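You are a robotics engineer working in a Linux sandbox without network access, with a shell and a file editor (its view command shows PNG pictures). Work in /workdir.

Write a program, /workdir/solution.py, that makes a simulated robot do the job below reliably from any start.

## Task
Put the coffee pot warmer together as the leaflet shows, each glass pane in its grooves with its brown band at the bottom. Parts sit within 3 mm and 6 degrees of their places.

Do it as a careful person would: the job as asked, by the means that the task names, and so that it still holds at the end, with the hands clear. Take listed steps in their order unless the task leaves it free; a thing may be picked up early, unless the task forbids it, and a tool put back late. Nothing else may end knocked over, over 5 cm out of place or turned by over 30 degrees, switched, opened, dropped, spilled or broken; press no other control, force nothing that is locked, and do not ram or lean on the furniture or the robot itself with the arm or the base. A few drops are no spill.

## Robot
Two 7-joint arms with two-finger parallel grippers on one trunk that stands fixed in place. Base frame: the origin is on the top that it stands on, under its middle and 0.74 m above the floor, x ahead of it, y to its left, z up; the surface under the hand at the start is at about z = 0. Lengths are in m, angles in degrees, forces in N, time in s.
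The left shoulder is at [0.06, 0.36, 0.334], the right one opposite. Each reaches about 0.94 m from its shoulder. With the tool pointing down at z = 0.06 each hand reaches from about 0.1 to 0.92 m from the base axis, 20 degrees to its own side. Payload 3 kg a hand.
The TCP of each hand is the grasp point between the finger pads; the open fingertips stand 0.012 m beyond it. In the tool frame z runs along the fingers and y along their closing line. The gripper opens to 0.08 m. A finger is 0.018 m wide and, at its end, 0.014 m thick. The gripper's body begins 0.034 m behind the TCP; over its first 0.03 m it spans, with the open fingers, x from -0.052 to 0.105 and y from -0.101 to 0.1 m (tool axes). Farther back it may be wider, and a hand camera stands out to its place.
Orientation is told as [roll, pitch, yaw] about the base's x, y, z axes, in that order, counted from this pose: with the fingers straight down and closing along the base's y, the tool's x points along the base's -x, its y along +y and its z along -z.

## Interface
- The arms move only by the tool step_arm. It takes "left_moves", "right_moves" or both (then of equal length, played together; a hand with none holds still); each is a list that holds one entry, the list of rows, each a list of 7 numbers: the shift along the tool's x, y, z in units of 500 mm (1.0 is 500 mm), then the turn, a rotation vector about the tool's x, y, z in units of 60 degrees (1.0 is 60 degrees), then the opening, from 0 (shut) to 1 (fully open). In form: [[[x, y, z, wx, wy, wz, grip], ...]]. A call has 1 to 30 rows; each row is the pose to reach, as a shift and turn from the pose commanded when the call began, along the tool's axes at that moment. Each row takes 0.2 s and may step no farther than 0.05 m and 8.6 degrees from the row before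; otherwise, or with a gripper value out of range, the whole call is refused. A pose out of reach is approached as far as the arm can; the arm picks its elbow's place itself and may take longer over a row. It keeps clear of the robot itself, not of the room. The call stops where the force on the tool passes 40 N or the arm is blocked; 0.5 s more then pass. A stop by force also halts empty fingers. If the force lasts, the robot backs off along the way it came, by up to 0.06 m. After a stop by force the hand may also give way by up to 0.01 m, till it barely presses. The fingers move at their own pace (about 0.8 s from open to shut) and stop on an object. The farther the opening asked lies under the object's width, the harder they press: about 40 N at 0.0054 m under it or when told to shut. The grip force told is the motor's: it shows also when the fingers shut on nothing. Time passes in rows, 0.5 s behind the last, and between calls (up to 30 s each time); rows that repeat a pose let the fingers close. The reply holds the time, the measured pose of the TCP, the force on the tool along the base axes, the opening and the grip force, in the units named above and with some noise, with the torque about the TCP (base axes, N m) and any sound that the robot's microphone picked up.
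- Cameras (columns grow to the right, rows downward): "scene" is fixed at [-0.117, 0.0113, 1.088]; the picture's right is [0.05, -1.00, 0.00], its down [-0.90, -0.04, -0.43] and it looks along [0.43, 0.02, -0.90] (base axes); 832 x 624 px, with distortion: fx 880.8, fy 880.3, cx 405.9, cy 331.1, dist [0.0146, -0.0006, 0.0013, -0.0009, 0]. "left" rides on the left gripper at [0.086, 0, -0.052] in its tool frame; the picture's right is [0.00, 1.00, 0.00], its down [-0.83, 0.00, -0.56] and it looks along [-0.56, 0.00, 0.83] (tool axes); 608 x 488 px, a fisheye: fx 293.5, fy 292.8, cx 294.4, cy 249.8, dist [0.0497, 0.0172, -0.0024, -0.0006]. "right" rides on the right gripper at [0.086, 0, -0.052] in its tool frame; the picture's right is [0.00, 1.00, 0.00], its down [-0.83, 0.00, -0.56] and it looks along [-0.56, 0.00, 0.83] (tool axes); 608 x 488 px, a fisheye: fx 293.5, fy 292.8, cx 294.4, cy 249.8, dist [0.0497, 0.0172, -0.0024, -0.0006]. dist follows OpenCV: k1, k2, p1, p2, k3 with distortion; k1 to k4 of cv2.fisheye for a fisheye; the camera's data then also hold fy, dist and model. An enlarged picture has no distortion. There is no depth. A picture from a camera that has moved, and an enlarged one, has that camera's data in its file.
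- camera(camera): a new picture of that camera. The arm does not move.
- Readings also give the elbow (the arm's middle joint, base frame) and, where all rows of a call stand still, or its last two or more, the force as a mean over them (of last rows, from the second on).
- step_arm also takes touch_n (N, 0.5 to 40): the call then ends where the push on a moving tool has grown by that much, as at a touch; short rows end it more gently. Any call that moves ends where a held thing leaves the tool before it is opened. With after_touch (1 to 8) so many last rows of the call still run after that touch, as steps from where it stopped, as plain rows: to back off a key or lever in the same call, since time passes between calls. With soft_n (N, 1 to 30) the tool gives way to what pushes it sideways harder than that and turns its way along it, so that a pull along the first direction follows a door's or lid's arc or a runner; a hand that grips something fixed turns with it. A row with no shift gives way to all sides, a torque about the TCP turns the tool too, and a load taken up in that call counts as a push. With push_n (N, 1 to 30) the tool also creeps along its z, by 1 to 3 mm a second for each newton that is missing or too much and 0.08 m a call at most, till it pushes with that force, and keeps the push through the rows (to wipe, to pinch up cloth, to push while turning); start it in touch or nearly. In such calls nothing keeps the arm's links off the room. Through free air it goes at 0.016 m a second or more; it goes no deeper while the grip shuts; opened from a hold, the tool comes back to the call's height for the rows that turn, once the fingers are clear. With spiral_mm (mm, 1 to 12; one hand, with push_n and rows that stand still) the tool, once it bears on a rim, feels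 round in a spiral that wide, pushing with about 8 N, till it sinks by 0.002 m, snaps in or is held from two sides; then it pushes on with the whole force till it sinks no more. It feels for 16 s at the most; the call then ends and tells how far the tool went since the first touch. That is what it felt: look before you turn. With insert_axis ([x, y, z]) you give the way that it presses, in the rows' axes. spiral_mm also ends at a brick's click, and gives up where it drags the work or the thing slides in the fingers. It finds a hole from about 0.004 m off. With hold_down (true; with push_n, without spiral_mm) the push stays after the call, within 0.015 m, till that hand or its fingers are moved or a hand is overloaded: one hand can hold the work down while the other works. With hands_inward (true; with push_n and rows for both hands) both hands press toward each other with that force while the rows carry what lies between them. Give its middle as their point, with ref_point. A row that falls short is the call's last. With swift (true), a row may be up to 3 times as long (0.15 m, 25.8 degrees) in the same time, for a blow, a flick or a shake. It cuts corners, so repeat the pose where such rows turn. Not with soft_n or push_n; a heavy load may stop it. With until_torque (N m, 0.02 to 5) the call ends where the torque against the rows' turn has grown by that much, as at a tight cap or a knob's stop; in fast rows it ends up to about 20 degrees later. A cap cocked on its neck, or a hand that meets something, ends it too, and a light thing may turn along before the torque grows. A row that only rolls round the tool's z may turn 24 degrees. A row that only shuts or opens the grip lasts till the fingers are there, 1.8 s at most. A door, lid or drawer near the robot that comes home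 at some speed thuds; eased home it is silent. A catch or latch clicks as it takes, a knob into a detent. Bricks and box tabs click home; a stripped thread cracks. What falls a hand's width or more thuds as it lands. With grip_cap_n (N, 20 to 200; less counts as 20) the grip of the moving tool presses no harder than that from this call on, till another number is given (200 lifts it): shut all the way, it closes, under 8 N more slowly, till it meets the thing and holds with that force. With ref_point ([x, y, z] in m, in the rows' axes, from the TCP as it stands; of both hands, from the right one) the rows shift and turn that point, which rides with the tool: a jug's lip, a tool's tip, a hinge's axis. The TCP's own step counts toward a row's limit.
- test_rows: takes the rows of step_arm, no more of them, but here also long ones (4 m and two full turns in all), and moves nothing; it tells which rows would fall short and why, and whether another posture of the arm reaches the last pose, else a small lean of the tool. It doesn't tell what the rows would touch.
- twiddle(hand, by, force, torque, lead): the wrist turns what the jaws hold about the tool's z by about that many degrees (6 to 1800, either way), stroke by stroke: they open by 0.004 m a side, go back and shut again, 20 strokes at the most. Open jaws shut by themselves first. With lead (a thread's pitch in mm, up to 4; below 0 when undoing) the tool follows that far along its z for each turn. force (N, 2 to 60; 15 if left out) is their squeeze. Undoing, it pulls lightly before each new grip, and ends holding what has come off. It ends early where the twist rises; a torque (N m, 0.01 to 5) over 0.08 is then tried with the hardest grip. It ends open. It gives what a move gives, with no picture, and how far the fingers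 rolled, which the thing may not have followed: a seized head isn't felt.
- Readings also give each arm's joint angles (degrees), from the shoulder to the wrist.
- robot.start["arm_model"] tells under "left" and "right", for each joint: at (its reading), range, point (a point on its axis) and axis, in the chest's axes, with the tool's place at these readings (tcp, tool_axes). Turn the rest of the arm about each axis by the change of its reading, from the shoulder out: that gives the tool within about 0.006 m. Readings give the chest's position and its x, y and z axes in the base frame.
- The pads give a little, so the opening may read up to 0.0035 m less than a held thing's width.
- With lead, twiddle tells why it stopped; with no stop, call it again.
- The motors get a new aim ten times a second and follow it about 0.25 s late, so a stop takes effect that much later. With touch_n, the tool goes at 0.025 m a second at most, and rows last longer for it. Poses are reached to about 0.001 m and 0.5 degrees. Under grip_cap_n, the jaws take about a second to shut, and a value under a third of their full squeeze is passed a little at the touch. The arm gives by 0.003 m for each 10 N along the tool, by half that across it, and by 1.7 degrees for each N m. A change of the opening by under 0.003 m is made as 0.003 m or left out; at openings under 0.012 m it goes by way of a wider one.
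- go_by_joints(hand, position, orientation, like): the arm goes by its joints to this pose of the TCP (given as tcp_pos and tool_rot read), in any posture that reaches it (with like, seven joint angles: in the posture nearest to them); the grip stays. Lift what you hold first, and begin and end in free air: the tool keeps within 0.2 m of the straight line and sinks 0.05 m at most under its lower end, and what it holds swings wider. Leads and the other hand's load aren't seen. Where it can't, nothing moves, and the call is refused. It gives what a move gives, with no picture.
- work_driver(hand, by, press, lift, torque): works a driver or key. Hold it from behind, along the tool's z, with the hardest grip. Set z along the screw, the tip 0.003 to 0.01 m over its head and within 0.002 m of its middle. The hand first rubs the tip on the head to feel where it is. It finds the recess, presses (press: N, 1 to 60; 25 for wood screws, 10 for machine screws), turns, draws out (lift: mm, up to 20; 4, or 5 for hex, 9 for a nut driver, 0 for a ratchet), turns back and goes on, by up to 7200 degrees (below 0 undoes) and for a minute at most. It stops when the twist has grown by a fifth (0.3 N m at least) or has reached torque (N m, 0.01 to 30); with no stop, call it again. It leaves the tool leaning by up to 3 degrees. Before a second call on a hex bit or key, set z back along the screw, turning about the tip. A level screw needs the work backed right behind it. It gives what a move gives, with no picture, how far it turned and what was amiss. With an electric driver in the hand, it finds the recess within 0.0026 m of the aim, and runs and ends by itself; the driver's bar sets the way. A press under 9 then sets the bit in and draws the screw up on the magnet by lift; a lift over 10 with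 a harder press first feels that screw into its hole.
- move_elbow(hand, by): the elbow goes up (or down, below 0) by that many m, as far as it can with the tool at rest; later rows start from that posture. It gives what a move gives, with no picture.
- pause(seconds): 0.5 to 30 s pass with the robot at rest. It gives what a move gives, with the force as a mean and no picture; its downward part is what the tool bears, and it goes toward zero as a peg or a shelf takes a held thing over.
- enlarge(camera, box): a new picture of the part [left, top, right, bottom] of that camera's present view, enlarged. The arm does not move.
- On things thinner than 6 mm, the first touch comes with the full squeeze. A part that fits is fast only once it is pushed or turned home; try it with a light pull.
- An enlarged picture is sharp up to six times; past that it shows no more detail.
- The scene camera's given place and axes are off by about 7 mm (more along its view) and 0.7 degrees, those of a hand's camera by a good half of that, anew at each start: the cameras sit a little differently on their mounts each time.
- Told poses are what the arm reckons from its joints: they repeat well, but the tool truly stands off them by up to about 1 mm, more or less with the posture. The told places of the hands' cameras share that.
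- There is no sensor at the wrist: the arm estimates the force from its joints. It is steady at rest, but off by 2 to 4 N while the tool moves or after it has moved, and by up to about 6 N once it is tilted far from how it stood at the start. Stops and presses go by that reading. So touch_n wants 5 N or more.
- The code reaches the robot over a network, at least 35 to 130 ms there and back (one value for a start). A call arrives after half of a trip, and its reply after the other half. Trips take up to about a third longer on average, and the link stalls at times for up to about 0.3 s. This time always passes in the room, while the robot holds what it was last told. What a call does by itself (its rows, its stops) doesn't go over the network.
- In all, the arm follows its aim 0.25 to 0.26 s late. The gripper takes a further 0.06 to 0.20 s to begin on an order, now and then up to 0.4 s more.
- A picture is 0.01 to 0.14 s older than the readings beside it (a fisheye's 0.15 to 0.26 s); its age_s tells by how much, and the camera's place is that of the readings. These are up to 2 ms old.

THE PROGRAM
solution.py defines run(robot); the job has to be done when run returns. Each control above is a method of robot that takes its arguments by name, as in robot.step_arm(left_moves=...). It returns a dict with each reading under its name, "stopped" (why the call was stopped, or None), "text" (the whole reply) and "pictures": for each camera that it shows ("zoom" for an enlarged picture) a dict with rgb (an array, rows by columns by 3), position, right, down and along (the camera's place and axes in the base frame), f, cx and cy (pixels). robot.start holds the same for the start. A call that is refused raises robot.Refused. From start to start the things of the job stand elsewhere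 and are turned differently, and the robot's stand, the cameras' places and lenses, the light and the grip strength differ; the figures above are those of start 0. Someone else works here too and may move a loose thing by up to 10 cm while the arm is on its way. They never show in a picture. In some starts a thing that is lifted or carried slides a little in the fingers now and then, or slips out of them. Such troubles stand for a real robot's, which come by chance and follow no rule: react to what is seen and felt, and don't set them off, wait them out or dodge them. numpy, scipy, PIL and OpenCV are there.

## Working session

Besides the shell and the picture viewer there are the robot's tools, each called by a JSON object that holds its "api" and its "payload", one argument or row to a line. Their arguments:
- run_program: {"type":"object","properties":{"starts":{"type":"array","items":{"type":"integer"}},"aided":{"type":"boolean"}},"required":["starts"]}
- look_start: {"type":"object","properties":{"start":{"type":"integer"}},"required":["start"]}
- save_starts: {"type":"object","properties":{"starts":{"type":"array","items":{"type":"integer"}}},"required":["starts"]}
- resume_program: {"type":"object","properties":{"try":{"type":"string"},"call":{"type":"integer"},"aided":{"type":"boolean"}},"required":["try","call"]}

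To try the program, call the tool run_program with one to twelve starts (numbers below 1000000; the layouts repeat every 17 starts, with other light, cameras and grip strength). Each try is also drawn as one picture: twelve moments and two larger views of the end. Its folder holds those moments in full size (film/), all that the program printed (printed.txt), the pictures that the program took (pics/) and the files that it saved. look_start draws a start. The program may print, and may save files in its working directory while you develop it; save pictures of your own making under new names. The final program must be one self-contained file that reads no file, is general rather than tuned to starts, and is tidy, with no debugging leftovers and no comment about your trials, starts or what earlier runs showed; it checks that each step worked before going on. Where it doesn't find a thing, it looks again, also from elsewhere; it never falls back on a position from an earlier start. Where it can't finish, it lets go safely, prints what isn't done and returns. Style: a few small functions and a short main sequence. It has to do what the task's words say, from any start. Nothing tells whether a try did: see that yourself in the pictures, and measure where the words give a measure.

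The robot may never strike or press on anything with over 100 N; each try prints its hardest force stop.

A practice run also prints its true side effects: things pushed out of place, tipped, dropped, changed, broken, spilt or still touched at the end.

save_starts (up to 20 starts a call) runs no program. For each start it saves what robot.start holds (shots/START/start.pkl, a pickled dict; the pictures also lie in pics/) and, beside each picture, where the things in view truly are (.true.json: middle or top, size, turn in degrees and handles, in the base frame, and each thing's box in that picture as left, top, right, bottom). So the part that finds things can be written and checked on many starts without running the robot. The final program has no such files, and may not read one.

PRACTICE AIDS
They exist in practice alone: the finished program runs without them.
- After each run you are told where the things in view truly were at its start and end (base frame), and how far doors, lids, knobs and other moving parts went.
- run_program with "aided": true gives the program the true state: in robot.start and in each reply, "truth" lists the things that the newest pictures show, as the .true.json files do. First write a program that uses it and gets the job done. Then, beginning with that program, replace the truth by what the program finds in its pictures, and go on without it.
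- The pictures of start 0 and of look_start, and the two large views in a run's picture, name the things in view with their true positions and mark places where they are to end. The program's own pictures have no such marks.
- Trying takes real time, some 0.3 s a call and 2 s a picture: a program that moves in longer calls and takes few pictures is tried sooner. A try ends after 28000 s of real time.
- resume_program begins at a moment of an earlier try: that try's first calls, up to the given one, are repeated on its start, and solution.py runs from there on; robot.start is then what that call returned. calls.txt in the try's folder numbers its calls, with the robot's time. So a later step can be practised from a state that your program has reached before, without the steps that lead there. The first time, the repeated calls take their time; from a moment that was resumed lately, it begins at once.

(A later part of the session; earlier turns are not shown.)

View /workdir/tmp/show.png

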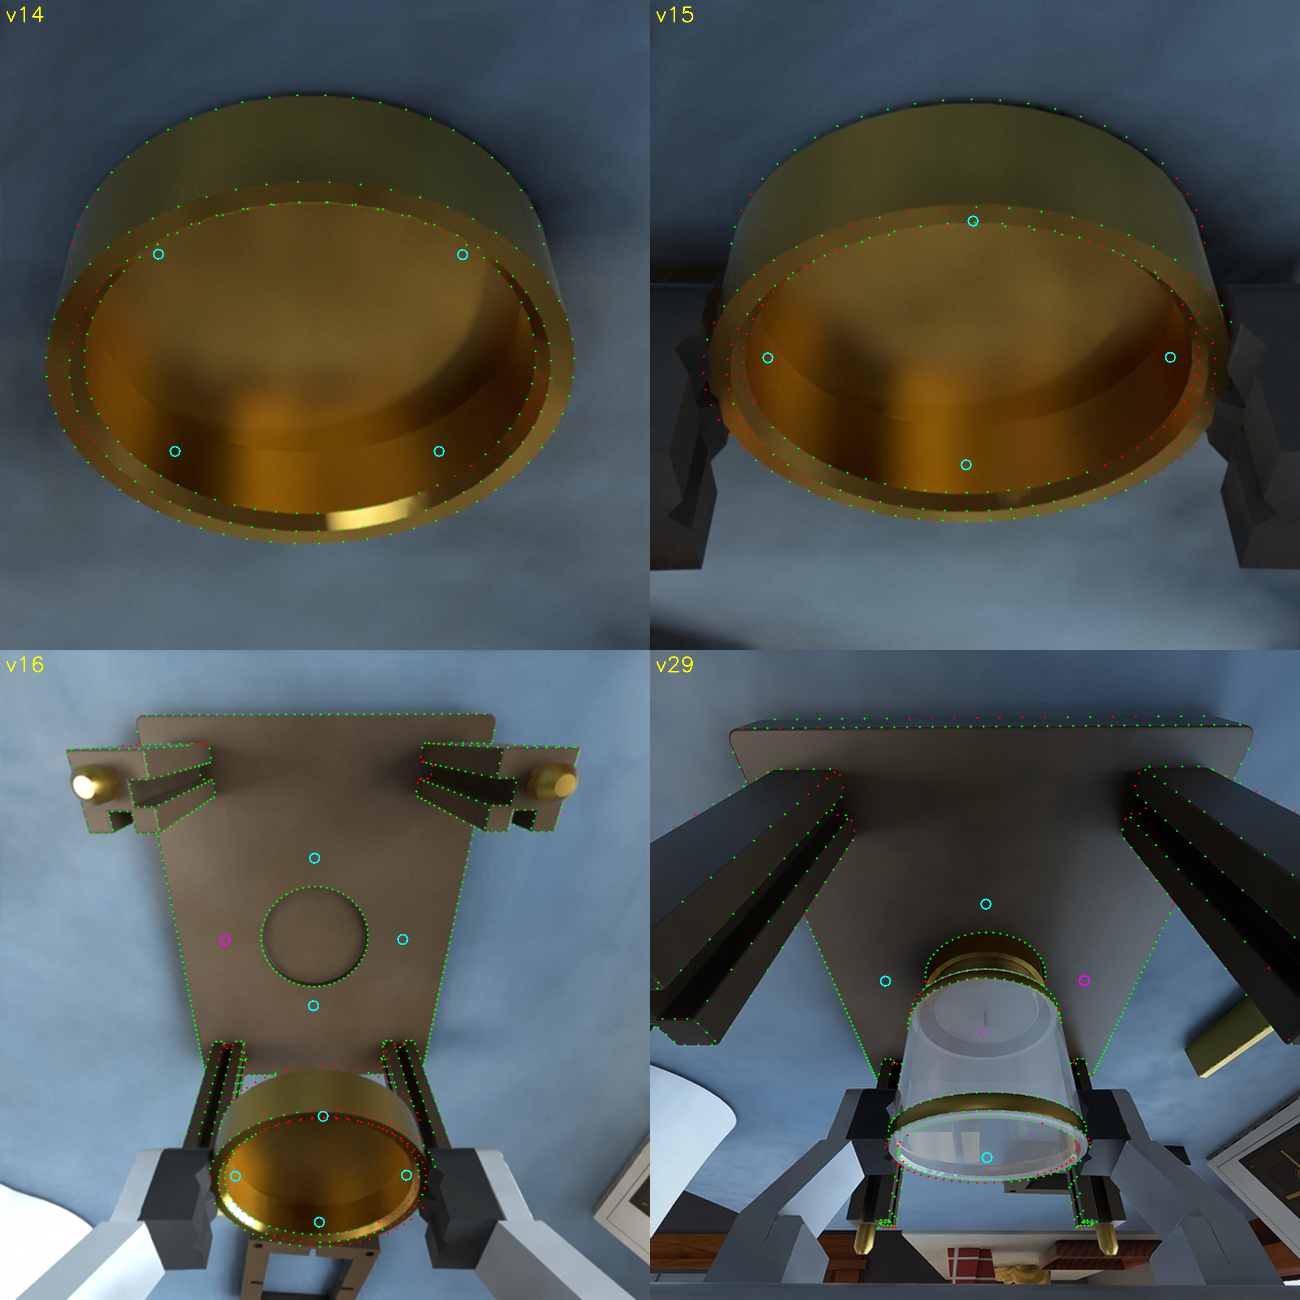

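```bash
cd /workdir; ls; wc -l src/*; cat src/1_geometry.py
```

```text
__pycache__
dev
pics
runs
shots
solution.py
src
start0
tmp
  265 src/1_geometry.py
  224 src/2_vision.py
  187 src/3_arm.py
  104 src/4_plan.py
  380 src/5_job.py
 1160 total
"""Puts the coffee pot warmer together with the two arms and their hand cameras.

Lengths are in mm and angles in degrees. A pose is a 4x4 matrix; a part's own frame has its
origin in the middle of its foot, x along its length and z up.
"""
from collections import Counter
from contextlib import suppress
from dataclasses import dataclass, field, replace
from itertools import islice, product

import cv2
import numpy as np
from numpy.linalg import inv, norm
from scipy.ndimage import maximum_filter1d
from scipy.optimize import least_squares
from scipy.spatial.transform import Rotation


class Trouble(Exception):
    """A step that did not work."""


# ------------------------------------------------------------------ geometry

def pose(x=0, y=0, z=0, rx=0, ry=0, rz=0):
    """A shift and a rotation vector as a pose; arrays give a stack of poses."""
    values = np.stack(np.broadcast_arrays(x, y, z, rx, ry, rz), -1).astype(float)
    rows = values.reshape(-1, 6)
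    T = np.tile(np.eye(4), (len(rows), 1, 1))
    T[:, :3, :3] = Rotation.from_rotvec(rows[:, 3:], degrees=True).as_matrix()
    T[:, :3, 3] = rows[:, :3]
    return T.reshape(values.shape[:-1] + (4, 4))


def twist(T):
    """The shift and rotation vector of a pose."""
    return np.concatenate([T[..., :3, 3], Rotation.from_matrix(T[..., :3, :3]).as_rotvec(degrees=True)], -1)


def raised(T, height):
    return pose(z=height) @ T


def placed(T, points):
    return points @ T[..., :3, :3].swapaxes(-1, -2) + T[..., None, :3, 3]


def grid(*axes):
    return np.stack(np.meshgrid(*axes, indexing='ij'), -1).reshape(-1, len(axes))


def box(x, y, z):
    """A box as its low and high corner; a single number is a half width."""
    return np.sort(np.array([(-s, s) if np.isscalar(s) else s for s in (x, y, z)], float).T, 0)


def line(a, b, step=3):
    """Samples of an edge: each is a point and the edge's direction there."""
    a, b = np.array(a, float), np.array(b, float)
    n = int(np.ceil(norm(b - a) / step))
    return np.c_[a + np.outer(np.arange(n) + .5, b - a) / n, np.tile((b - a) / norm(b - a), (n, 1))]


def loop(corners, step=3):
    return np.vstack([line(a, b, step) for a, b in zip(corners, np.roll(corners, -1, 0))])


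def rectangle(x, y, z, step=3):
    return loop([(x, y, z), (-x, y, z), (-x, -y, z), (x, -y, z)], step)


def ring(r, z, x=0, y=0, n=60):
    a = np.arange(n) * 2 * np.pi / n
    return np.c_[x + r * np.cos(a), y + r * np.sin(a), np.full(n, z), -np.sin(a), np.cos(a), 0 * a]


def fourfold(edges=(), boxes=()):
    """Edges and boxes with their mirror images in x and y."""
    signs = np.array(list(product((1, -1), (1, -1), (1,))))
    return ([e * np.tile(s, 2) for e in edges for s in signs],
            [np.sort(b * s, 0) for b in boxes for s in signs])


@dataclass(eq=False)
class Thing:
    """A thing's edges, its solid boxes and upright tubes, spots that have its colour,
    spots beyond it that have not, the room that a passing hand leaves it, how far it may
    lean where it stands, and its pose."""
    name: str
    edges: list = ()
    boxes: list = ()
    tubes: list = ()
    colour: str = 'any'
    spots: list = ((0, 0, 0),)
    beyond: list = ()
    berth: float = 10
    sway: float = 0
    at: np.ndarray = field(default_factory=pose)

    def __post_init__(self):
        self.edges = np.vstack([np.zeros((0, 6)), *self.edges])
        self.spots = np.array(self.spots, float)

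    def put(self, at):
        return replace(self, edges=[self.edges], at=at)

    def points(self):
        return placed(self.at, self.edges[:, :3])

    def offset(self, at):
        """How far the thing's edges would move, at the most, if it went to that pose."""
        return norm(self.put(at).points() - self.points(), axis=1).max()

    def hulls(self):
        return [*self.boxes, *[box(r1, r1, (z0, z1)) for _, r1, z0, z1 in self.tubes]]

    def lift_over(self, points):
        """How far each set of points has to rise to pass over the thing."""
        x, y, z = np.moveaxis(placed(inv(self.at), points), -1, 0)
        hulls = np.array(self.hulls()) + [[-self.berth], [self.berth]]
        return np.max([((x > low[0]) & (x < high[0]) & (y > low[1]) & (y < high[1])) * (high[2] - z)
                       for low, high in hulls], (0, -1))

    def distance(self, points):
        """How far the points are from the thing: zero inside it, and only roughly beyond 20 mm."""
        corners = np.vstack(self.hulls())
        p = placed(inv(self.at), points.reshape(-1, 3))
        distance = norm(p - np.clip(p, corners.min(0), corners.max(0)), axis=1)
        p = p[distance < 20]
        r, z = np.hypot(p[:, 0], p[:, 1]), p[:, 2]
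        gaps = [norm(p - np.clip(p, low, high), axis=1) for low, high in self.boxes]
        gaps += [np.hypot(r - np.clip(r, r0, r1), z - np.clip(z, z0, z1)) for r0, r1, z0, z1 in self.tubes]
        distance[distance < 20] = np.min(gaps, 0)
        return distance.reshape(points.shape[:-1])

    def hides(self, points, eye, skin=.2):
        """Which of the points the thing hides from the eye."""
        hidden = np.zeros(len(points), bool)
        p = placed(inv(self.at), points)
        ray = placed(inv(self.at), eye[None]) - p + 1e-7
        for low, high in self.boxes:
            a, b = (low + skin - p) / ray, (high - skin - p) / ray
            hidden |= np.minimum(np.maximum(a, b).min(1), 1) > np.maximum(np.minimum(a, b).max(1), 0)
        for r0, r1, z0, z1 in self.tubes:
            t0, t1 = np.sort(np.clip([(z0 + skin - p[:, 2]) / ray[:, 2], (z1 - skin - p[:, 2]) / ray[:, 2]], 0, 1), 0)
            nearest = np.clip(-(p * ray)[:, :2].sum(1) / (ray[:, :2] ** 2).sum(1), t0, t1)
            r = [norm((p + t[:, None] * ray)[:, :2], axis=1) for t in (nearest, t0, t1)]
            hidden |= (t1 > t0) & (r[0] < r1 - skin) & (np.maximum(r[1], r[2]) > r0 + skin)
        return hidden


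def clearance(points, things):
    """The least distance between the things and each set of points."""
    return np.min([np.full(points.shape[:-2], np.inf), *[thing.distance(points).min(-1) for thing in things]], 0)


# ------------------------------------------------------------------ the things of the job

def make_base():
    post = np.array([(73, 53), (57, 53), (57, 47.6), (61.5, 47.6), (61.5, 42.4), (57, 42.4), (57, 37),
                     (62.4, 37), (62.4, 41.5), (67.6, 41.5), (67.6, 37), (73, 37)])
    edges, boxes = fourfold(
        [loop(np.c_[post, np.full(12, 84)], 2), loop(np.c_[post, np.full(12, 14)], 4),
         *[line((*post[k], 14), (*post[k], 84), 6) for k in (0, 1, 2, 5, 6, 7, 10, 11)],
         line((0, 61, 14), (78, 61, 14)), line((81, 0, 14), (81, 58, 14)),
         line((0, 61, 0), (78, 61, 0), 6), line((81, 0, 0), (81, 58, 0), 6)],
        [box((57, 73), (47.6, 53), (0, 84)), box((67.6, 73), (37, 53), (0, 84)), box((61.5, 73), (41.5, 53), (0, 84)),
         box((57, 62.4), (37, 42.4), (0, 84)), box((63.7, 70.3), (43.7, 50.3), (84, 93.2))])
    return Thing('base', edges + [ring(23.9, 14)], boxes + [box(81, 61, (0, 14))],
                 colour='brown', spots=[(35, 0, 14), (-35, 0, 14), (0, 40, 14), (0, -40, 14)])


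def make_frame():
    inner = np.array([(0, 48), (3, 48), (3, 36), (56, 36), (56, 3), (68, 3), (68, 0)])
    edges, boxes = fourfold(
        [*[line((*a, 16), (*b, 16), 2) for a, b in zip(inner, inner[1:])], ring(4.1, 16, 67, 47, 16),
         line((0, 55, 16), (73, 55, 16)), line((75, 0, 16), (75, 53, 16)),
         line((0, 55, 0), (73, 55, 0), 5), line((75, 0, 0), (75, 53, 0), 5),
         line((0, 36, 0), (56, 36, 0), 5), line((56, 0, 0), (56, 36, 0), 5)],
        [box((-1, 75), (36, 55), (0, 16)), box((56, 75), (-1, 55), (0, 16))])
    return Thing('frame', edges, boxes, colour='brown',
                 spots=[(30, 45, 16), (-30, -45, 16), (65, -20, 16), (-65, 20, 16)])


def make_plate(name, outline, half, colour, sway=0):
    """An upright pane or bar from its outline in x and z and half its thickness."""
    (x, z), foot = np.max(outline, 0), np.min(outline, 0)[1]
    edges = [loop([(a, y, b) for a, b in outline], 2) for y in (half, -half)]
    edges += [line((a, -1.2, b), (a, 1.2, b), .3) for a, b in outline]
    return Thing(name, edges, [box(x, half, (foot, z))], colour=colour, sway=sway,
                 spots=[(k * x, 0, z) for k in (.2, -.2, .8, -.8, .5, -.5)], beyond=[(x + 9, 0, z), (-x - 9, 0, z)])


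def make_pane(name, x, colour):
    return make_plate(name, [(x, .1), (x, 67.9), (-x, 67.9), (-x, .1)], 2, colour, sway=7)


def make_bar(name, x, notched, plain):
    notch = notched + np.sign(plain - notched) * 9.4
    side = [(3.1, notch), (3.1, notched), (x, notched), (x, plain)]
    return make_plate(name, side + [(-a, b) for a, b in side[::-1]], 2.5, 'brass')


def make_leaflet():
    edges = [line((-210, -96, 1), (210, -96, 1), 8), *[line((x, -96, 1), (x, 0, 134), 8) for x in (-210, 210)]]
    steps = [box(210, (y, 96), (0, (y + 96) * 1.38)) for y in range(-93, 96, 9)]
    spots = [(x, -94, 4) for x in (0, -100, 100, -195, 195)]
    return Thing('leaflet', edges, steps, colour='white', spots=spots, berth=40)


def make_things():
    slots = [line((x, -35, 14), (x, 35, 14)) for x in (-23, -17, 17, 23)]
    round_spots = lambda r, z: [(r, 0, z), (-r, 0, z), (0, r, z), (0, -r, z)]
    things = [
        make_base(), make_frame(), make_leaflet(),
        Thing('bar stand', [rectangle(38, 35, 14), *slots],
              [box(x, 35, (0, 14)) for x in ((-38, -23), 17, (23, 38))],
              colour='beech', spots=[(0, 0, 14), (31, 20, 14), (-31, -20, 14)]),
        *[make_pane(f'long pane {k}', 60.9, 'orange') for k in (1, 2)],
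        *[make_pane(f'short pane {k}', 40.9, 'green') for k in (1, 2)],
        Thing('cup', [ring(23, 12), ring(21, 12), ring(19.9, 10.75), ring(22.8, 0)],
              tubes=[(21, 22.8, 0, 12), (19.9, 22.8, 0, 10.75), (-1, 22.8, 0, 4)],
              colour='brass', spots=round_spots(18, 9)),
        Thing('tealight', [ring(19, 16), ring(19, 0, n=30)], tubes=[(-1, 19, 0, 16)],
              colour='white', spots=round_spots(11, 16)),
        make_bar('long bar', 67.3, 17.8, .2), make_bar('short bar', 47.3, .2, 17.8),
        Thing('chimney', [ring(23.6, 45.3), *[ring(26.6, z) for z in (1, 5, 41, 45.1)]],
              tubes=[(23.6, 26.3, 0, 45.4)], spots=[(0, 0, 46)])]
    return {thing.name: thing for thing in things}


def make_pane_stand(panes):
    """The stand under the four panes."""
    at = panes[0].at.copy()
    at[:3, 3] = np.mean([pane.at[:3, 3] for pane in panes], 0) * (1, 1, 0)
    return Thing('pane stand', boxes=[box(32, 76, (0, 20))], at=at)


def make_robot(margin=0):
    """The pole and the two arms' columns."""
    column = [(-1, 88 + margin, 0, 60), (-1, 75 + 1.8 * margin, 0, 145), (-1, 65 + margin / 2, 0, 250), (-1, 98, 250, 420)]
    return [Thing('pole', boxes=[box((-200, 75), 30, (70, 140))], tubes=[(-1, 52, 0, 330)]),
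            *[Thing('column', tubes=column, at=pose(60, y)) for y in (360, -360)]]


def hand_boxes(opening):
    """The hand in the tool frame: six boxes for the fingers, then the body, the camera and the wrist."""
    y = opening / 2
    fingers = [box(9, s * np.array(span), z) for s in (1, -1)
               for span, z in (((y, y + 14), (-8, 12)), ((y + 1, y + 21), (-18, -8)), ((y + 2, y + 27), (-34, -18)))]
    body = [box(22, 102, (-110, -34)), box(31, 102, (-110, -55)), box((72, 108), 15, (-88, -53)), box((30, 80), 8, (-100, -66)),
            box((-53, 0), 18, (-86, -47)), box(46, 46, (-290, -110))]
    return fingers + body


def hand_points(opening):
    """Points on the hand's surface, in the tool frame."""
    points = []
    for low, high in hand_boxes(opening):
        spacing = 6 if high[2] > -20 else 12 if high[2] > -100 else 23
        p = grid(*[np.linspace(a, b, int((b - a) / spacing) + 2) for a, b in zip(low, high)])
        points.append(p[((p == low) | (p == high)).any(1)])
    return np.vstack(points)
```

```bash
cd /workdir; cat src/2_vision.py
```

```text
# ------------------------------------------------------------------ vision

DIRECTIONS = 12
COLOURS = {
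    'any': lambda warm, green, light: light > -9,
    'brown': lambda warm, green, light: (warm > .3) & (warm < 1.1) & (light < .1),
    'beech': lambda warm, green, light: (warm > .5) & (warm < 1.15) & (light > -.3),
    'brass': lambda warm, green, light: (warm > .7) | (warm > .1) & (light > .45),
    'orange': lambda warm, green, light: (warm > .7) & (green < -.25),
    'green': lambda warm, green, light: (green > .05) & (warm + green > .2),
    'white': lambda warm, green, light: (warm > .1) & (warm < .6) & (light > -.1),
}


def camera_pose(picture):
    turn = Rotation.from_matrix(np.c_[picture['right'], picture['down'], picture['along']])
    return pose(*np.array(picture['position']) * 1000, *turn.as_rotvec(degrees=True))


class View:
    """A pinhole picture from a hand camera, with maps of its edges and colours."""

    def __init__(self, picture, arm):
        self.told = camera_pose(picture)
        self.f, self.centre = picture['f'], np.array([picture['cx'], picture['cy']])
        self.arm, self.hand = arm, Thing('hand', boxes=hand_boxes(arm.width)[:6], at=arm.tool)
        self.rgb = cv2.GaussianBlur(picture['rgb'].astype(np.float32), (0, 0), .9)
        self.image = self.rgb * 100 / np.clip(np.median(self.rgb), 50, 130)
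        self.size = np.array(self.rgb.shape[1::-1])
        self.gaps, self.masks = self.edge_maps(), {}

    @property
    def camera(self):
        return self.told @ self.arm.mount

    def edge_maps(self):
        """For each direction, the distance of every pixel from an edge that runs that way."""
        dx, dy = (cv2.Sobel(self.image, cv2.CV_32F, *order) for order in ((1, 0), (0, 1)))
        edges = cv2.Canny(dx.astype(np.int16), dy.astype(np.int16), 12, 24, L2gradient=True) > 0
        way = np.arctan2(2 * (dx * dy).sum(2), (dx * dx - dy * dy).sum(2)) + np.pi
        along = [np.cos(way - 2 * np.pi * k / DIRECTIONS) > .8 for k in range(DIRECTIONS)]
        gaps = [cv2.distanceTransform(np.uint8(~(edges & a)), cv2.DIST_L2, 3) for a in along]
        return np.minimum(gaps, 250).astype(np.uint8)

    def project(self, points):
        """The pixels of the points, and the mm that a pixel spans at each."""
        p = placed(inv(self.camera), points)
        scale = np.maximum(p[..., 2], 1) / self.f
        return p[..., :2] / scale[..., None] + self.centre, scale

    def pixel(self, uv):
        """Array indices of the pixels, and which of them lie in the picture."""
        index = np.clip(uv + .5, 3, self.size - 4).astype(int)
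        return (index[..., 1], index[..., 0]), (abs(index - uv) < 1).all(-1)

    def sees(self, points, things, skin=.2):
        seen = self.pixel(self.project(points)[0])[1]
        for thing in [self.hand, *things]:
            seen[seen] = ~thing.hides(points[seen], self.camera[:3, 3], skin)
        return seen

    def colour_vote(self, points, colour):
        """1 where the colour (judged against the table's) is at a point, -1 where not, 0 outside the picture."""
        if colour not in self.masks:
            r, g, b = np.log((self.rgb + 4) / self.arm.table_colour).transpose(2, 0, 1)
            self.masks[colour] = cv2.dilate(np.uint8(COLOURS[colour](r - b, g - r, (r + g + b) / 3)), np.ones((5, 5)))
        index, inside = self.pixel(self.project(points)[0])
        return inside * np.where(self.masks[colour][index], 1, -1)

    def edge_hits(self, edges, poses, slack):
        """For each pose, how many edge samples meet a picture edge and how many are in the picture."""
        uv, scale = self.project(placed(poses, edges[:, :3]))
        step = self.project(placed(poses, edges[:, :3] + edges[:, 3:]))[0] - uv
        way = np.rint(np.arctan2(step[..., 1], step[..., 0]) * DIRECTIONS / np.pi).astype(int) % DIRECTIONS
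        index, inside = self.pixel(uv)
        hits = np.clip(1 - (self.gaps[(way, *index)] / (slack / scale + 1)) ** 2, 0, 1)
        return np.array([(hits * inside).sum(-1), inside.sum(-1)])

    def steps_at(self, points, axis):
        """From 0 to 1: how sharply the picture changes downward (axis 0) or sideways (1) near each point."""
        slope = (cv2.Sobel(self.image, cv2.CV_32F, axis, 1 - axis, scale=.25) ** 2).sum(2)
        steps = cv2.blur(maximum_filter1d(slope / (slope + 100), 5 + 4 * axis, axis=axis), (3, 3))
        return steps[self.pixel(self.project(points)[0])[0]]

    def edge_points(self, edges, at, slack):
        """The picture's edge next to each sample: its pixel, its normal, a weight and the slack in pixels."""
        uv, scale = self.project(placed(at, edges[:, :3]))
        along = self.project(placed(at, edges[:, :3] + edges[:, 3:]))[0] - uv
        along /= norm(along, axis=1, keepdims=True) + 1e-9
        normal, spread = along[:, ::-1] * (1, -1), np.clip(slack / scale, 1, 10)[:, None]
        reach = int(2.5 * spread.max()) + 3
        steps = np.arange(-reach, reach + 1)
        across = uv[:, None] + steps[:, None] * normal[:, None]
        profile = np.mean([cv2.remap(self.image, np.float32(across + k * along[:, None]), None, cv2.INTER_CUBIC)
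                           for k in (-2, 0, 2)], 0)
        slope = norm(profile[:, 2:] - profile[:, :-2], axis=2)
        before, here, after = slope[:, :-2], slope[:, 1:-1], slope[:, 2:]
        peak = (here >= after) & (here > before)
        offset = steps[2:-2] + peak * (after - before) / np.maximum(4 * here - 2 * after - 2 * before, 1e-6)
        weight = peak * here ** 2 / (here ** 2 + 64) * np.exp(-.5 * (offset / spread) ** 2)
        best = np.arange(len(uv)), weight.argmax(1)
        return uv + offset[best][:, None] * normal, normal, weight[best], spread[:, 0]


def visible_edges(thing, view, others):
    return thing.edges[view.sees(thing.points(), [thing, *others])]


def rank(poses, edges, views, slack, samples):
    """The poses, sorted by the share of the edges that the pictures bear out."""
    edges, scores = edges[np.linspace(0, len(edges) - 1, samples).astype(int)], []
    for part in np.array_split(poses, len(poses) // 4000 + 1):
        hits, count = sum(view.edge_hits(edges, part, slack) for view in views)
        scores.append(hits / (count + .3 * samples))
    return poses[np.argsort(-np.concatenate(scores), kind='stable')]


def fit(thing, view, others, play):
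    """Fits the thing's pose to the picture, each freedom within about its play.

    Gives the pose and its support: the share of the thing's visible edges that were found.
    """
    x = np.zeros(6)
    for slack in (1, .7, .5, .35, .25, .15, .15):
        trials = thing.at @ pose(*(x + np.eye(7, 6, -1) * .01).T)
        edges = visible_edges(thing.put(trials[0]), view, others)
        if len(edges) < 12:
            return thing.at, 0
        found, normal, weight, spread = view.edge_points(edges, trials[0], slack)
        miss = ((found - view.project(placed(trials, edges[:, :3]))[0]) * normal).sum(-1) * weight ** .5 / spread
        slopes = np.r_[(miss[0] - miss[1:]).T / .01, np.eye(6) / play]
        x += np.linalg.lstsq(slopes, np.r_[miss[0], -x / play], rcond=None)[0]
    return thing.at @ pose(*x), weight.sum() / (len(weight) + 10)


def settle(thing, view, others, reach, play):
    """The best pose within reach (in each freedom) of the thing's, and its support."""
    edges, at, reach = visible_edges(thing, view, others), thing.at, np.array(reach, float)
    while len(edges) and reach[:3].max() > 1:
        shifts = grid(*[np.linspace(-r, r, 7 if r else 1) for r in reach])
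        shifts = shifts[np.argsort(norm(shifts, axis=1))]
        at = rank(at @ pose(*shifts.T), edges, [view], reach[:3].max() / 3, 150)[0]
        reach /= 2
    return fit(thing.put(at), view, others, play)


def find_in_fingers(part, view, moves, doubts):
    """The pose of a held part and its support.

    The part has made one of the moves: a shift along the pads, a drop and a tilt between them.
    The doubts tell for each of the three how much evidence it takes.
    """
    edges, tool = visible_edges(part, view, []), view.hand.at
    ends, sides = edges[abs(edges[:, 4]) > .5, :3], edges[abs(edges[:, 4]) <= .5, :3]
    sides = sides[norm(sides[:, None] - ends, axis=2).min(1, initial=np.inf) < 12]
    shift, drop, tilt = moves.T
    poses = raised(tool @ pose(shift, ry=tilt) @ inv(tool) @ part.at, -drop)
    score = view.steps_at(placed(poses, ends), 0).sum(1) + view.steps_at(placed(poses, sides), 1).sum(1)
    best = np.argmax(score - abs(moves) ** (1, .5, .5) @ doubts)
    across = replace(part, edges=[part.edges[abs(part.edges[:, 4]) > .5]], at=poses[best])
    at, _ = fit(across, view, [], (.4 / doubts[0], .3, 1, .01, .01, .01))
    return fit(part.put(at), view, [], (.01, 1, .01, .3, .01, .01 if part.tubes else .3))


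def colour_share(thing, views, others):
    """The share of the thing's spots that show its colour."""
    spots = placed(thing.at, thing.spots)
    votes = np.array([view.colour_vote(spots, thing.colour) * view.sees(spots, others, -3) for view in views])
    return min((votes > 0).any(0).sum() / max(votes.any(0).sum(), len(spots) * .5), 1)


def guesses(thing, views, others, area):
    """Poses in the area (rows of x and y) where the thing's colour and outline show, best first."""
    anchors = np.c_[area, np.full(len(area), placed(thing.at, thing.spots)[0, 2])]
    likely = np.zeros(len(anchors), bool)
    for view in views:
        match = view.colour_vote(anchors, thing.colour) > 0
        likely[match] |= view.sees(anchors[match], others, -3)
    rest = pose(*-placed(thing.at, thing.spots)[0, :2]) @ thing.at
    yaws = [0] if thing.tubes else np.arange(0, 360, 4)
    poses = (pose(*anchors[likely, :2].T)[:, None] @ pose(rz=yaws) @ rest).reshape(-1, 4, 4)
    for spot, sign in [*product(thing.spots[1:4], [1]), *product(thing.beyond, [-1])]:
        points = placed(poses, np.array([spot]))[:, 0]
        poses = poses[sign * sum(view.colour_vote(points, thing.colour) for view in views) >= 0]
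    points = thing.points()
    hidden = [thing.hides(points, thing.at[:3, 3] + eye) for eye in grid((-200, 200), (-200, 200), (500,))]
    outline = thing.edges[np.sum(hidden, 0) < 2]
    poses = rank(poses, outline, views, 4, 20)[:8000]
    poses = poses[clearance(placed(poses, thing.spots), others) > 3]
    return rank(poses, outline, views, 3, 100)


def search(thing, views, others, area):
    """Looks for the thing all over the area; gives the best pose and its support."""
    poses, best = guesses(thing, views, others, area), (thing.at, 0)
    turn = 0 if thing.tubes else 3
    play = (3, 3, .3, .1 + thing.sway / 3, .1, turn + .01)
    for _ in range(8):
        if not len(poses):
            break
        guess = thing.put(poses[0])
        shown = np.array([len(visible_edges(guess, view, others)) for view in views]) ** 2 + 1e-6
        fits = [settle(guess, view, others, (5, 5, 0, 0, 0, turn), play) for view in views]
        support = np.array([found[1] for found in fits])
        at = fits[np.argmax(support * shown)][0]
        share = colour_share(thing.put(at), views, others)
        best = max(best, (at, np.average(support, weights=shown) * share), key=lambda found: found[1])
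        poses = poses[norm(poses[:, :2, 3] - poses[0, :2, 3], axis=1) > 8]
    return best


def mount_error(views, poses):
    """The change of the camera's mount that makes all views show the base at one place, and that place."""
    corners = grid((-70, 70), (-50, 50), (0, 84))
    cameras = np.array([view.camera for view in views])

    def misfit(x):
        seen = placed(cameras @ pose(*x[:6]) @ inv(cameras) @ poses, corners)
        return np.r_[(seen - placed(pose(x[6], x[7], rz=x[8]), corners)).ravel(), x[:6] * (.05, .05, .05, .5, .5, .5)]

    x = least_squares(misfit, np.r_[np.zeros(6), twist(poses[0])[[0, 1, 5]]], loss='soft_l1', f_scale=.3).x
    return pose(*x[:6]), pose(x[6], x[7], rz=x[8])
```

```bash
cd /workdir; cat src/3_arm.py src/4_plan.py
```

```text
# ------------------------------------------------------------------ one arm

DOWN = pose(ry=180)
HEADROOM = 126
JITTER = np.repeat((.2, .1), 3)


def subdivide(waypoints, step, turn=8):
    poses = []
    for a, b in zip(waypoints, waypoints[1:]):
        change = twist(inv(a) @ b)
        n = int(max(norm(change[:3]) / step, norm(change[3:]) / turn)) + 1
        poses.extend(a @ pose(*np.outer(change, np.arange(1, n + 1) / n)))
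    return np.array(poses)


class Arm:
    """An arm with its gripper and camera. `aim` is the commanded pose of the tool, `tool` the measured one."""

    def __init__(self, robot, side, things):
        self.robot, self.side, self.things, self.sign = robot, side, things, 1 if side == 'left' else -1
        self.model = {key: np.array(value) for key, value in robot.start['arm_model'][side].items()}
        self.chest = np.array(robot.start['chest position'])
        self.shoulder = (self.model['point'][0] + self.chest)[:2] * 1000
        self.read(robot.start)
        self.aim, self.opening = self.tool, 80
        self.lens = robot.start['pictures'][side]
        self.eye = inv(self.tool) @ camera_pose(self.lens)
        self.mount, self.table_colour = pose(), None

    def read(self, reply):
        self.tool = pose(*np.array(reply[f'{self.side}_tcp_pos']) * 1000)
        turn = Rotation.from_euler('xyz', reply[f'{self.side}_tool_rot'], degrees=True)
        self.tool[:3, :3] = turn.as_matrix() @ DOWN[:3, :3]
        self.width = reply[f'{self.side}_gripper_width'] * 1000
        self.joints = np.array(reply[f'{self.side}_joint angles'])
        self.force = norm(reply[f'{self.side}_contact_force'])
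        return reply

    def forward(self, joints):
        """The tool poses for rows of joint angles, and each joint's point and axis."""
        T, points, axes = pose(np.zeros(len(joints))), [], []
        for angle, point, axis in zip((joints - self.model['at']).T, self.model['point'], self.model['axis']):
            point = (point + self.chest) * 1000
            points.append(placed(T, point[None])[:, 0])
            axes.append(T[:, :3, :3] @ axis)
            T = T @ pose(*point, *np.outer(axis, angle)) @ pose(*-point)
        tool = pose(*(self.model['tcp'] + self.chest) * 1000)
        tool[:3, :3] = self.model['tool_axes'].T
        return T @ tool, np.stack(points, 1), np.stack(axes, 1)

    def inverse(self, poses):
        """Joint angles with the elbow on top, and how far they stay from the joints' ends."""
        poses = poses.reshape(-1, 4, 4)
        joints, free = np.tile([0., 10, 0, 125, 0, 60, 0], (len(poses), 1)), [0, 1, 3, 4, 5, 6]
        out = poses[:, :2, 3] - self.shoulder
        joints[:, 0] = np.degrees(np.arctan2(out[:, 1], out[:, 0])) * self.model['axis'][0, 2]
        for _ in range(20):
            T, points, axes = self.forward(joints)
            miss = np.c_[(poses - T)[:, :3, 3], 5 * twist(poses @ inv(T))[:, 3:]]
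            slopes = np.dstack([np.radians(np.cross(axes, T[:, None, :3, 3] - points)), 5 * axes])[:, free]
            change = np.linalg.solve(slopes @ slopes.swapaxes(1, 2) + .03 * np.eye(6), slopes @ miss[..., None])
            joints[:, free] += np.clip(change[..., 0], -30, 30)
        joints[:, 6] = (joints[:, 6] + 225) % 360 - 225
        low, high = self.model['range'].T
        margin = np.minimum(np.minimum(joints - low, high - joints).min(1), joints[:, 3] - 38)
        return joints, np.where(norm(miss, axis=1) < 1, margin, -90)

    def rows(self, poses):
        steps, last = twist(inv(self.aim) @ poses), np.zeros(3)
        for turn in steps[:, 3:]:
            turn[:] = last = min(turn, turn * (1 - 360 / (norm(turn) + 1e-9)), key=lambda w: norm(w - last))
        rows = np.c_[steps[:, :3] / 500, steps[:, 3:] / 60, np.full(len(steps), self.opening / 80)]
        return {f'{self.side}_moves': [rows.tolist()]}

    def move(self, *waypoints, step=40, **limits):
        """Goes along straight lines; False if the tool was stopped or fell short."""
        poses = subdivide([self.aim, *waypoints], step)
        for part in np.array_split(poses, len(poses) // 30 + 1):
            stopped = self.read(self.robot.step_arm(**self.rows(part), **limits))['stopped']
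            way = subdivide([self.aim, *part], .2, .2) if stopped else part[-1:]
            misses = norm(twist(inv(way) @ self.tool), axis=1)
            pressing = not stopped and self.force > 8 and misses.min() < 15
            self.aim = way[misses.argmin()] if misses.min() < 5 or pressing else self.tool
            if stopped or misses.min() >= 5:
                return False
        return True

    def held_up(self):
        return self.tool[2, 3] - self.aim[2, 3]

    def reaches(self, waypoints):
        try:
            return 'fall short' not in self.robot.test_rows(**self.rows(np.array(waypoints)))['text']
        except self.robot.Refused:
            return False

    def crowding(self, poses):
        """From 0 to 1: how near the wrist is to the other arm's shoulder."""
        wrist = poses[:, :2, 3] - 180 * poses[:, :2, 2]
        return np.clip((300 - norm(wrist - self.shoulder * (1, -1), axis=1)) / 100, 0, 1)

    def drawn_in(self, T):
        """The pose moved high up and to a radius at which the arm can swing round freely."""
        out = T[:2, 3] - self.shoulder
        return pose(*out * (np.clip(norm(out), 330, 430) / norm(out) - 1), max(300 - T[2, 3], 0)) @ T

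    def travel(self, goal):
        """Takes the empty hand over the things to the goal."""
        return self.move(*self.route(self.aim, goal, hand_points(self.width), self.things.values()), goal)

    def swing(self, goal):
        """Goes high above the table by the joints, ending with the elbow on top."""
        via = goal
        if norm((goal - self.aim)[:3, 3]) > 30:
            via = self.drawn_in(goal)
            self.travel(self.drawn_in(self.aim))
        if self.tool[2, 3] < 230:
            return False
        turn = Rotation.from_matrix((via @ DOWN)[:3, :3]).as_euler('xyz', degrees=True)
        try:
            self.read(self.robot.go_by_joints(hand=self.side, position=(via[:3, 3] / 1000).tolist(),
                                              orientation=turn.tolist(), like=self.inverse(via)[0][0].tolist()))
        except self.robot.Refused:
            return False
        self.aim = via if norm(twist(inv(via) @ self.tool)) < 5 else self.tool
        return self.aim is goal or self.aim is via and self.move(goal)

    def park(self):
        spot = pose(-40, 735 * self.sign, 340, rz=105 * self.sign) @ DOWN
        if norm(twist(inv(spot) @ self.tool)) > 5 and not self.swing(spot):
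            self.travel(spot)

    def turn_aside(self):
        """Turns the hand about the plumb line, toward the middle of the wrist's range."""
        turn = 75 * np.sign(self.model['range'][6].mean() - self.joints[6])
        self.move(pose(*self.aim[:3, 3], rz=turn) @ pose(*-self.aim[:3, 3]) @ self.aim)

    def route(self, start, goal, points, things):
        """Waypoints from above the start to above the goal, round the shoulder and with the points
        (tool frame) over the things."""
        share, ends = np.linspace(0, 1, 41)[:, None], np.array([start, goal])
        out, joints = ends[:, :2, 3] - self.shoulder, self.inverse(ends)[0]
        polar = np.c_[np.arctan2(out[:, 1], out[:, 0]), norm(out, axis=1), ends[:, 2, 3]]
        bearing, radius, height = (polar[0] + share * (polar[1] - polar[0])).T
        radius += (420 - radius) * np.sin(np.pi * share[:, 0]) * min(np.ptp(bearing) ** 2, 1)
        way = self.forward(joints[0] + share * (joints[1] - joints[0]))[0]
        way[:, :3, 3] = np.c_[self.shoulder + radius[:, None] * np.c_[np.cos(bearing), np.sin(bearing)], height]
        way[[0, -1]] = ends
        swept = placed(way, points)
        needed = maximum_filter1d(np.max([0 * height, *[thing.lift_over(swept) for thing in things]], 0), 9)
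        wanted = np.maximum(HEADROOM * (1 - self.crowding(way)), 30) - swept[..., 2].min(1)
        return raised(way, np.maximum(needed, wanted))[::4]

    def grip(self, opening):
        """Moves the fingers and waits till they stand still."""
        self.opening = opening
        for _ in range(4):
            before = self.width
            self.read(self.robot.step_arm(**self.rows(np.array([self.aim] * 2))))
            if abs(self.width - before) < .5:
                break

    def raise_elbow(self):
        if abs(self.joints[2]) > 20:
            with suppress(self.robot.Refused):
                self.read(self.robot.move_elbow(hand=self.side, by=.2))

    def look(self, points):
        """A sharp picture that frames the points, as far as the lens takes them in."""
        self.read(self.robot.pause(seconds=.5))
        drift = twist(inv(self.aim) @ self.tool)
        self.aim = self.aim @ pose(*drift - np.clip(drift / 2, -JITTER, JITTER))
        p = placed(inv(self.tool @ self.eye @ self.mount), points)
        across = norm(p[:, :2], axis=1, keepdims=True) + 1e-9
        angle = np.minimum(np.arctan2(across, p[:, 2:]), 1)
        uv = p[:, :2] / across * angle * (1 + self.lens['dist'][0] * angle ** 2) * self.lens['f']
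        uv = np.clip(uv, -195, 195) + (self.lens['cx'], self.lens['cy'])
        middle, half = (uv.min(0) + uv.max(0)) / 2, np.maximum(np.ptp(uv, axis=0) / 2 + 12, 70)
        middle = np.clip(middle, half, self.lens['rgb'].shape[1::-1] - half)
        frame = [*map(int, middle - half), *map(int, middle + half)]
        view = View(self.robot.enlarge(camera=self.side, box=frame)['pictures']['zoom'], self)
        if self.table_colour is None:
            self.table_colour = np.median(view.rgb.reshape(-1, 3), 0) + 4
        return view


# ------------------------------------------------------------------ choosing a grasp

LEANS = (0, 12, -12, 24, 35, 45, 55, -24, -35)
KEEP_OUT = make_robot(16)


@dataclass(eq=False)
class Step:
    """A step of the leaflet: where the part goes on the base and how it may be held."""
    part: str
    goal: np.ndarray
    depth: float      # from where the part begins to enter down to its seat
    width: float      # of the part between the fingers
    opening: float
    holds: list       # x and y of the fingers on the part, and the height of their tips
    guide: str = 'base'
    drop: float = 0   # it is let go this far above its seat
    leans: tuple = LEANS
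    skews: tuple = (0,)   # by which the closing fingers may turn the part


def holds_along(reach, tips):
    return [(x * reach, 0, tip) for tip in tips for x in sorted(np.linspace(-1, 1, 11), key=abs)]


PANE = dict(depth=70, width=4, opening=17, holds=[(x, 0, tip) for tip in (51, 56) for x in (0, 12, -12, 25, -25)])
BAR = dict(width=5, opening=28, guide='frame', skews=(0, 13, -13, 25, -25, 40, -40))
STEPS = [
    Step('cup', pose(z=10.4), 3.6, 46, 59, [(0, 0, 2.2), (0, 0, 5.3)], leans=LEANS[:5]),
    Step('tealight', pose(z=14.4), 8, 38, 51, [(0, 0, 2.2), (0, 0, 8.5)], 'cup', drop=1, leans=LEANS[:5]),
    Step('chimney', pose(z=14), 14.5, 52.8, 66, [(0, 0, 28)], 'cup', leans=LEANS[:5]),
    Step('long pane 1', pose(0, 45, 14), **PANE),
    Step('long pane 2', pose(0, -45, 14), **PANE),
    Step('short pane 1', pose(65, 0, 14, rz=90), **PANE),
    Step('short pane 2', pose(-65, 0, 14, rz=90), **PANE),
    Step('frame', pose(z=84), 9.2, 19, 32, [(x, 45.5, 2.5) for x in (0, 20, -20)], leans=LEANS[:5]),
    Step('long bar', pose(z=90), 10, holds=holds_along(62, (3, 9)), **BAR),
    Step('short bar', pose(z=90, rz=90), 18, holds=holds_along(42, (3, 9)), **BAR)]


@dataclass(eq=False)
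class Plan:
    """The tool takes the part at part.at @ spin @ grasp and sets it down at goal @ grasp."""
    cost: float
    arm: Arm
    spin: np.ndarray
    grasp: np.ndarray
    goal: np.ndarray


def grasps(step, flips):
    """Tool poses in the part's frame, how the closing fingers turn the part, and a cost for each."""
    hold, flip, lean, skew = grid(np.arange(len(step.holds)), flips, step.leans, step.skews).T
    holds = np.array(step.holds)[hold]
    (x, y, tip), sin, cos = holds.T, np.sin(np.radians(lean)), np.cos(np.radians(lean))
    tools = pose(x, y, tip + 12 * cos + 9 * abs(sin), rz=flip) @ pose(3 * sin, ry=lean) @ DOWN
    from_camera = np.maximum(x * np.where(flip, 1, -1), 0)
    costs = norm((holds - holds[0]) / (12, 12, 5), axis=1) + abs(lean) / 5 + abs(skew) / 4 + from_camera / 5
    return tools, pose(x, y, rz=skew) @ pose(-x, -y), costs


def strain(arms, tools, points, things):
    """For each arm and tool pose, a cost for nearness to things and to the joints' ends; inf if it won't do."""
    poses = tools.reshape(-1, 4, 4)
    margins = np.array([arm.inverse(np.r_[poses, raised(poses, 115)])[1].reshape(2, -1).min(0) for arm in arms])
    crowding = np.array([arm.crowding(poses) for arm in arms])
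    costs = np.where(margins > 3, 25 / np.clip(margins, 1, 30) + 4 * crowding, np.inf)
    usable = np.isfinite(costs).any(0)
    hand = placed(poses[usable], points)
    intruding = sum((thing.distance(hand) < 4).sum(-1) for thing in KEEP_OUT)
    costs[:, usable] += np.where(intruding < 60, 4 * intruding ** .5, np.inf)
    for weight, least, group in ((15, 4, points[:, 2] < -30), (5, 1.2, points[:, 2] >= -30)):
        room = np.minimum(clearance(hand[:, group], things), 15) * (hand[:, group, 2].min(1) > least)
        costs[:, usable] += np.where(room > least, weight / (room + .1), np.inf)
    return costs.reshape(len(arms), *tools.shape[:-2])


def plans(arms, step, part, goal, things):
    """Yields the ways to take the part among the things and to set it at the goal, best first."""
    spins = pose(rz=np.arange(0, 360, 15 if part.tubes else 180))
    all_grasps = grasps(step, (0,) if part.tubes else (0, 180))
    order, points, found = np.argsort(all_grasps[2], kind='stable'), hand_points(step.opening), []
    shut = hand_points(step.width)
    open_and_shut = np.r_[points, shut[shut[:, 2] > -20]]
    for batch in np.array_split(order, len(order) * len(spins) // 200 + 1):
        tools, skews, costs = (values[batch] for values in all_grasps)
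        turns = spins @ skews[:, None]
        jammed = (skews[:, None, 0, 1] != 0) & (clearance(placed(part.at @ turns, part.edges[:, :3]), things) < 2)
        taking = np.where(jammed, np.inf, strain(arms, part.at @ turns @ tools[:, None], points, things))
        if np.isfinite(taking).any():
            setting = strain(arms, raised(goal, step.drop) @ spins @ tools[:, None], open_and_shut, things)
            total = costs[:, None] + taking + setting.min(2, keepdims=True)
            found += [Plan(total[a, g, s], arms[a], turns[g, s], tools[g], goal @ spins[setting[a, g].argmin()])
                      for a, g, s in np.argwhere(np.isfinite(total))]
        found.sort(key=lambda plan: plan.cost)
        while found and found[0].cost < costs[-1] + 6:
            yield found.pop(0)
    yield from found


def least_cost(options):
    return min([plan.cost for plan in islice(options, 1)], default=np.inf)
```

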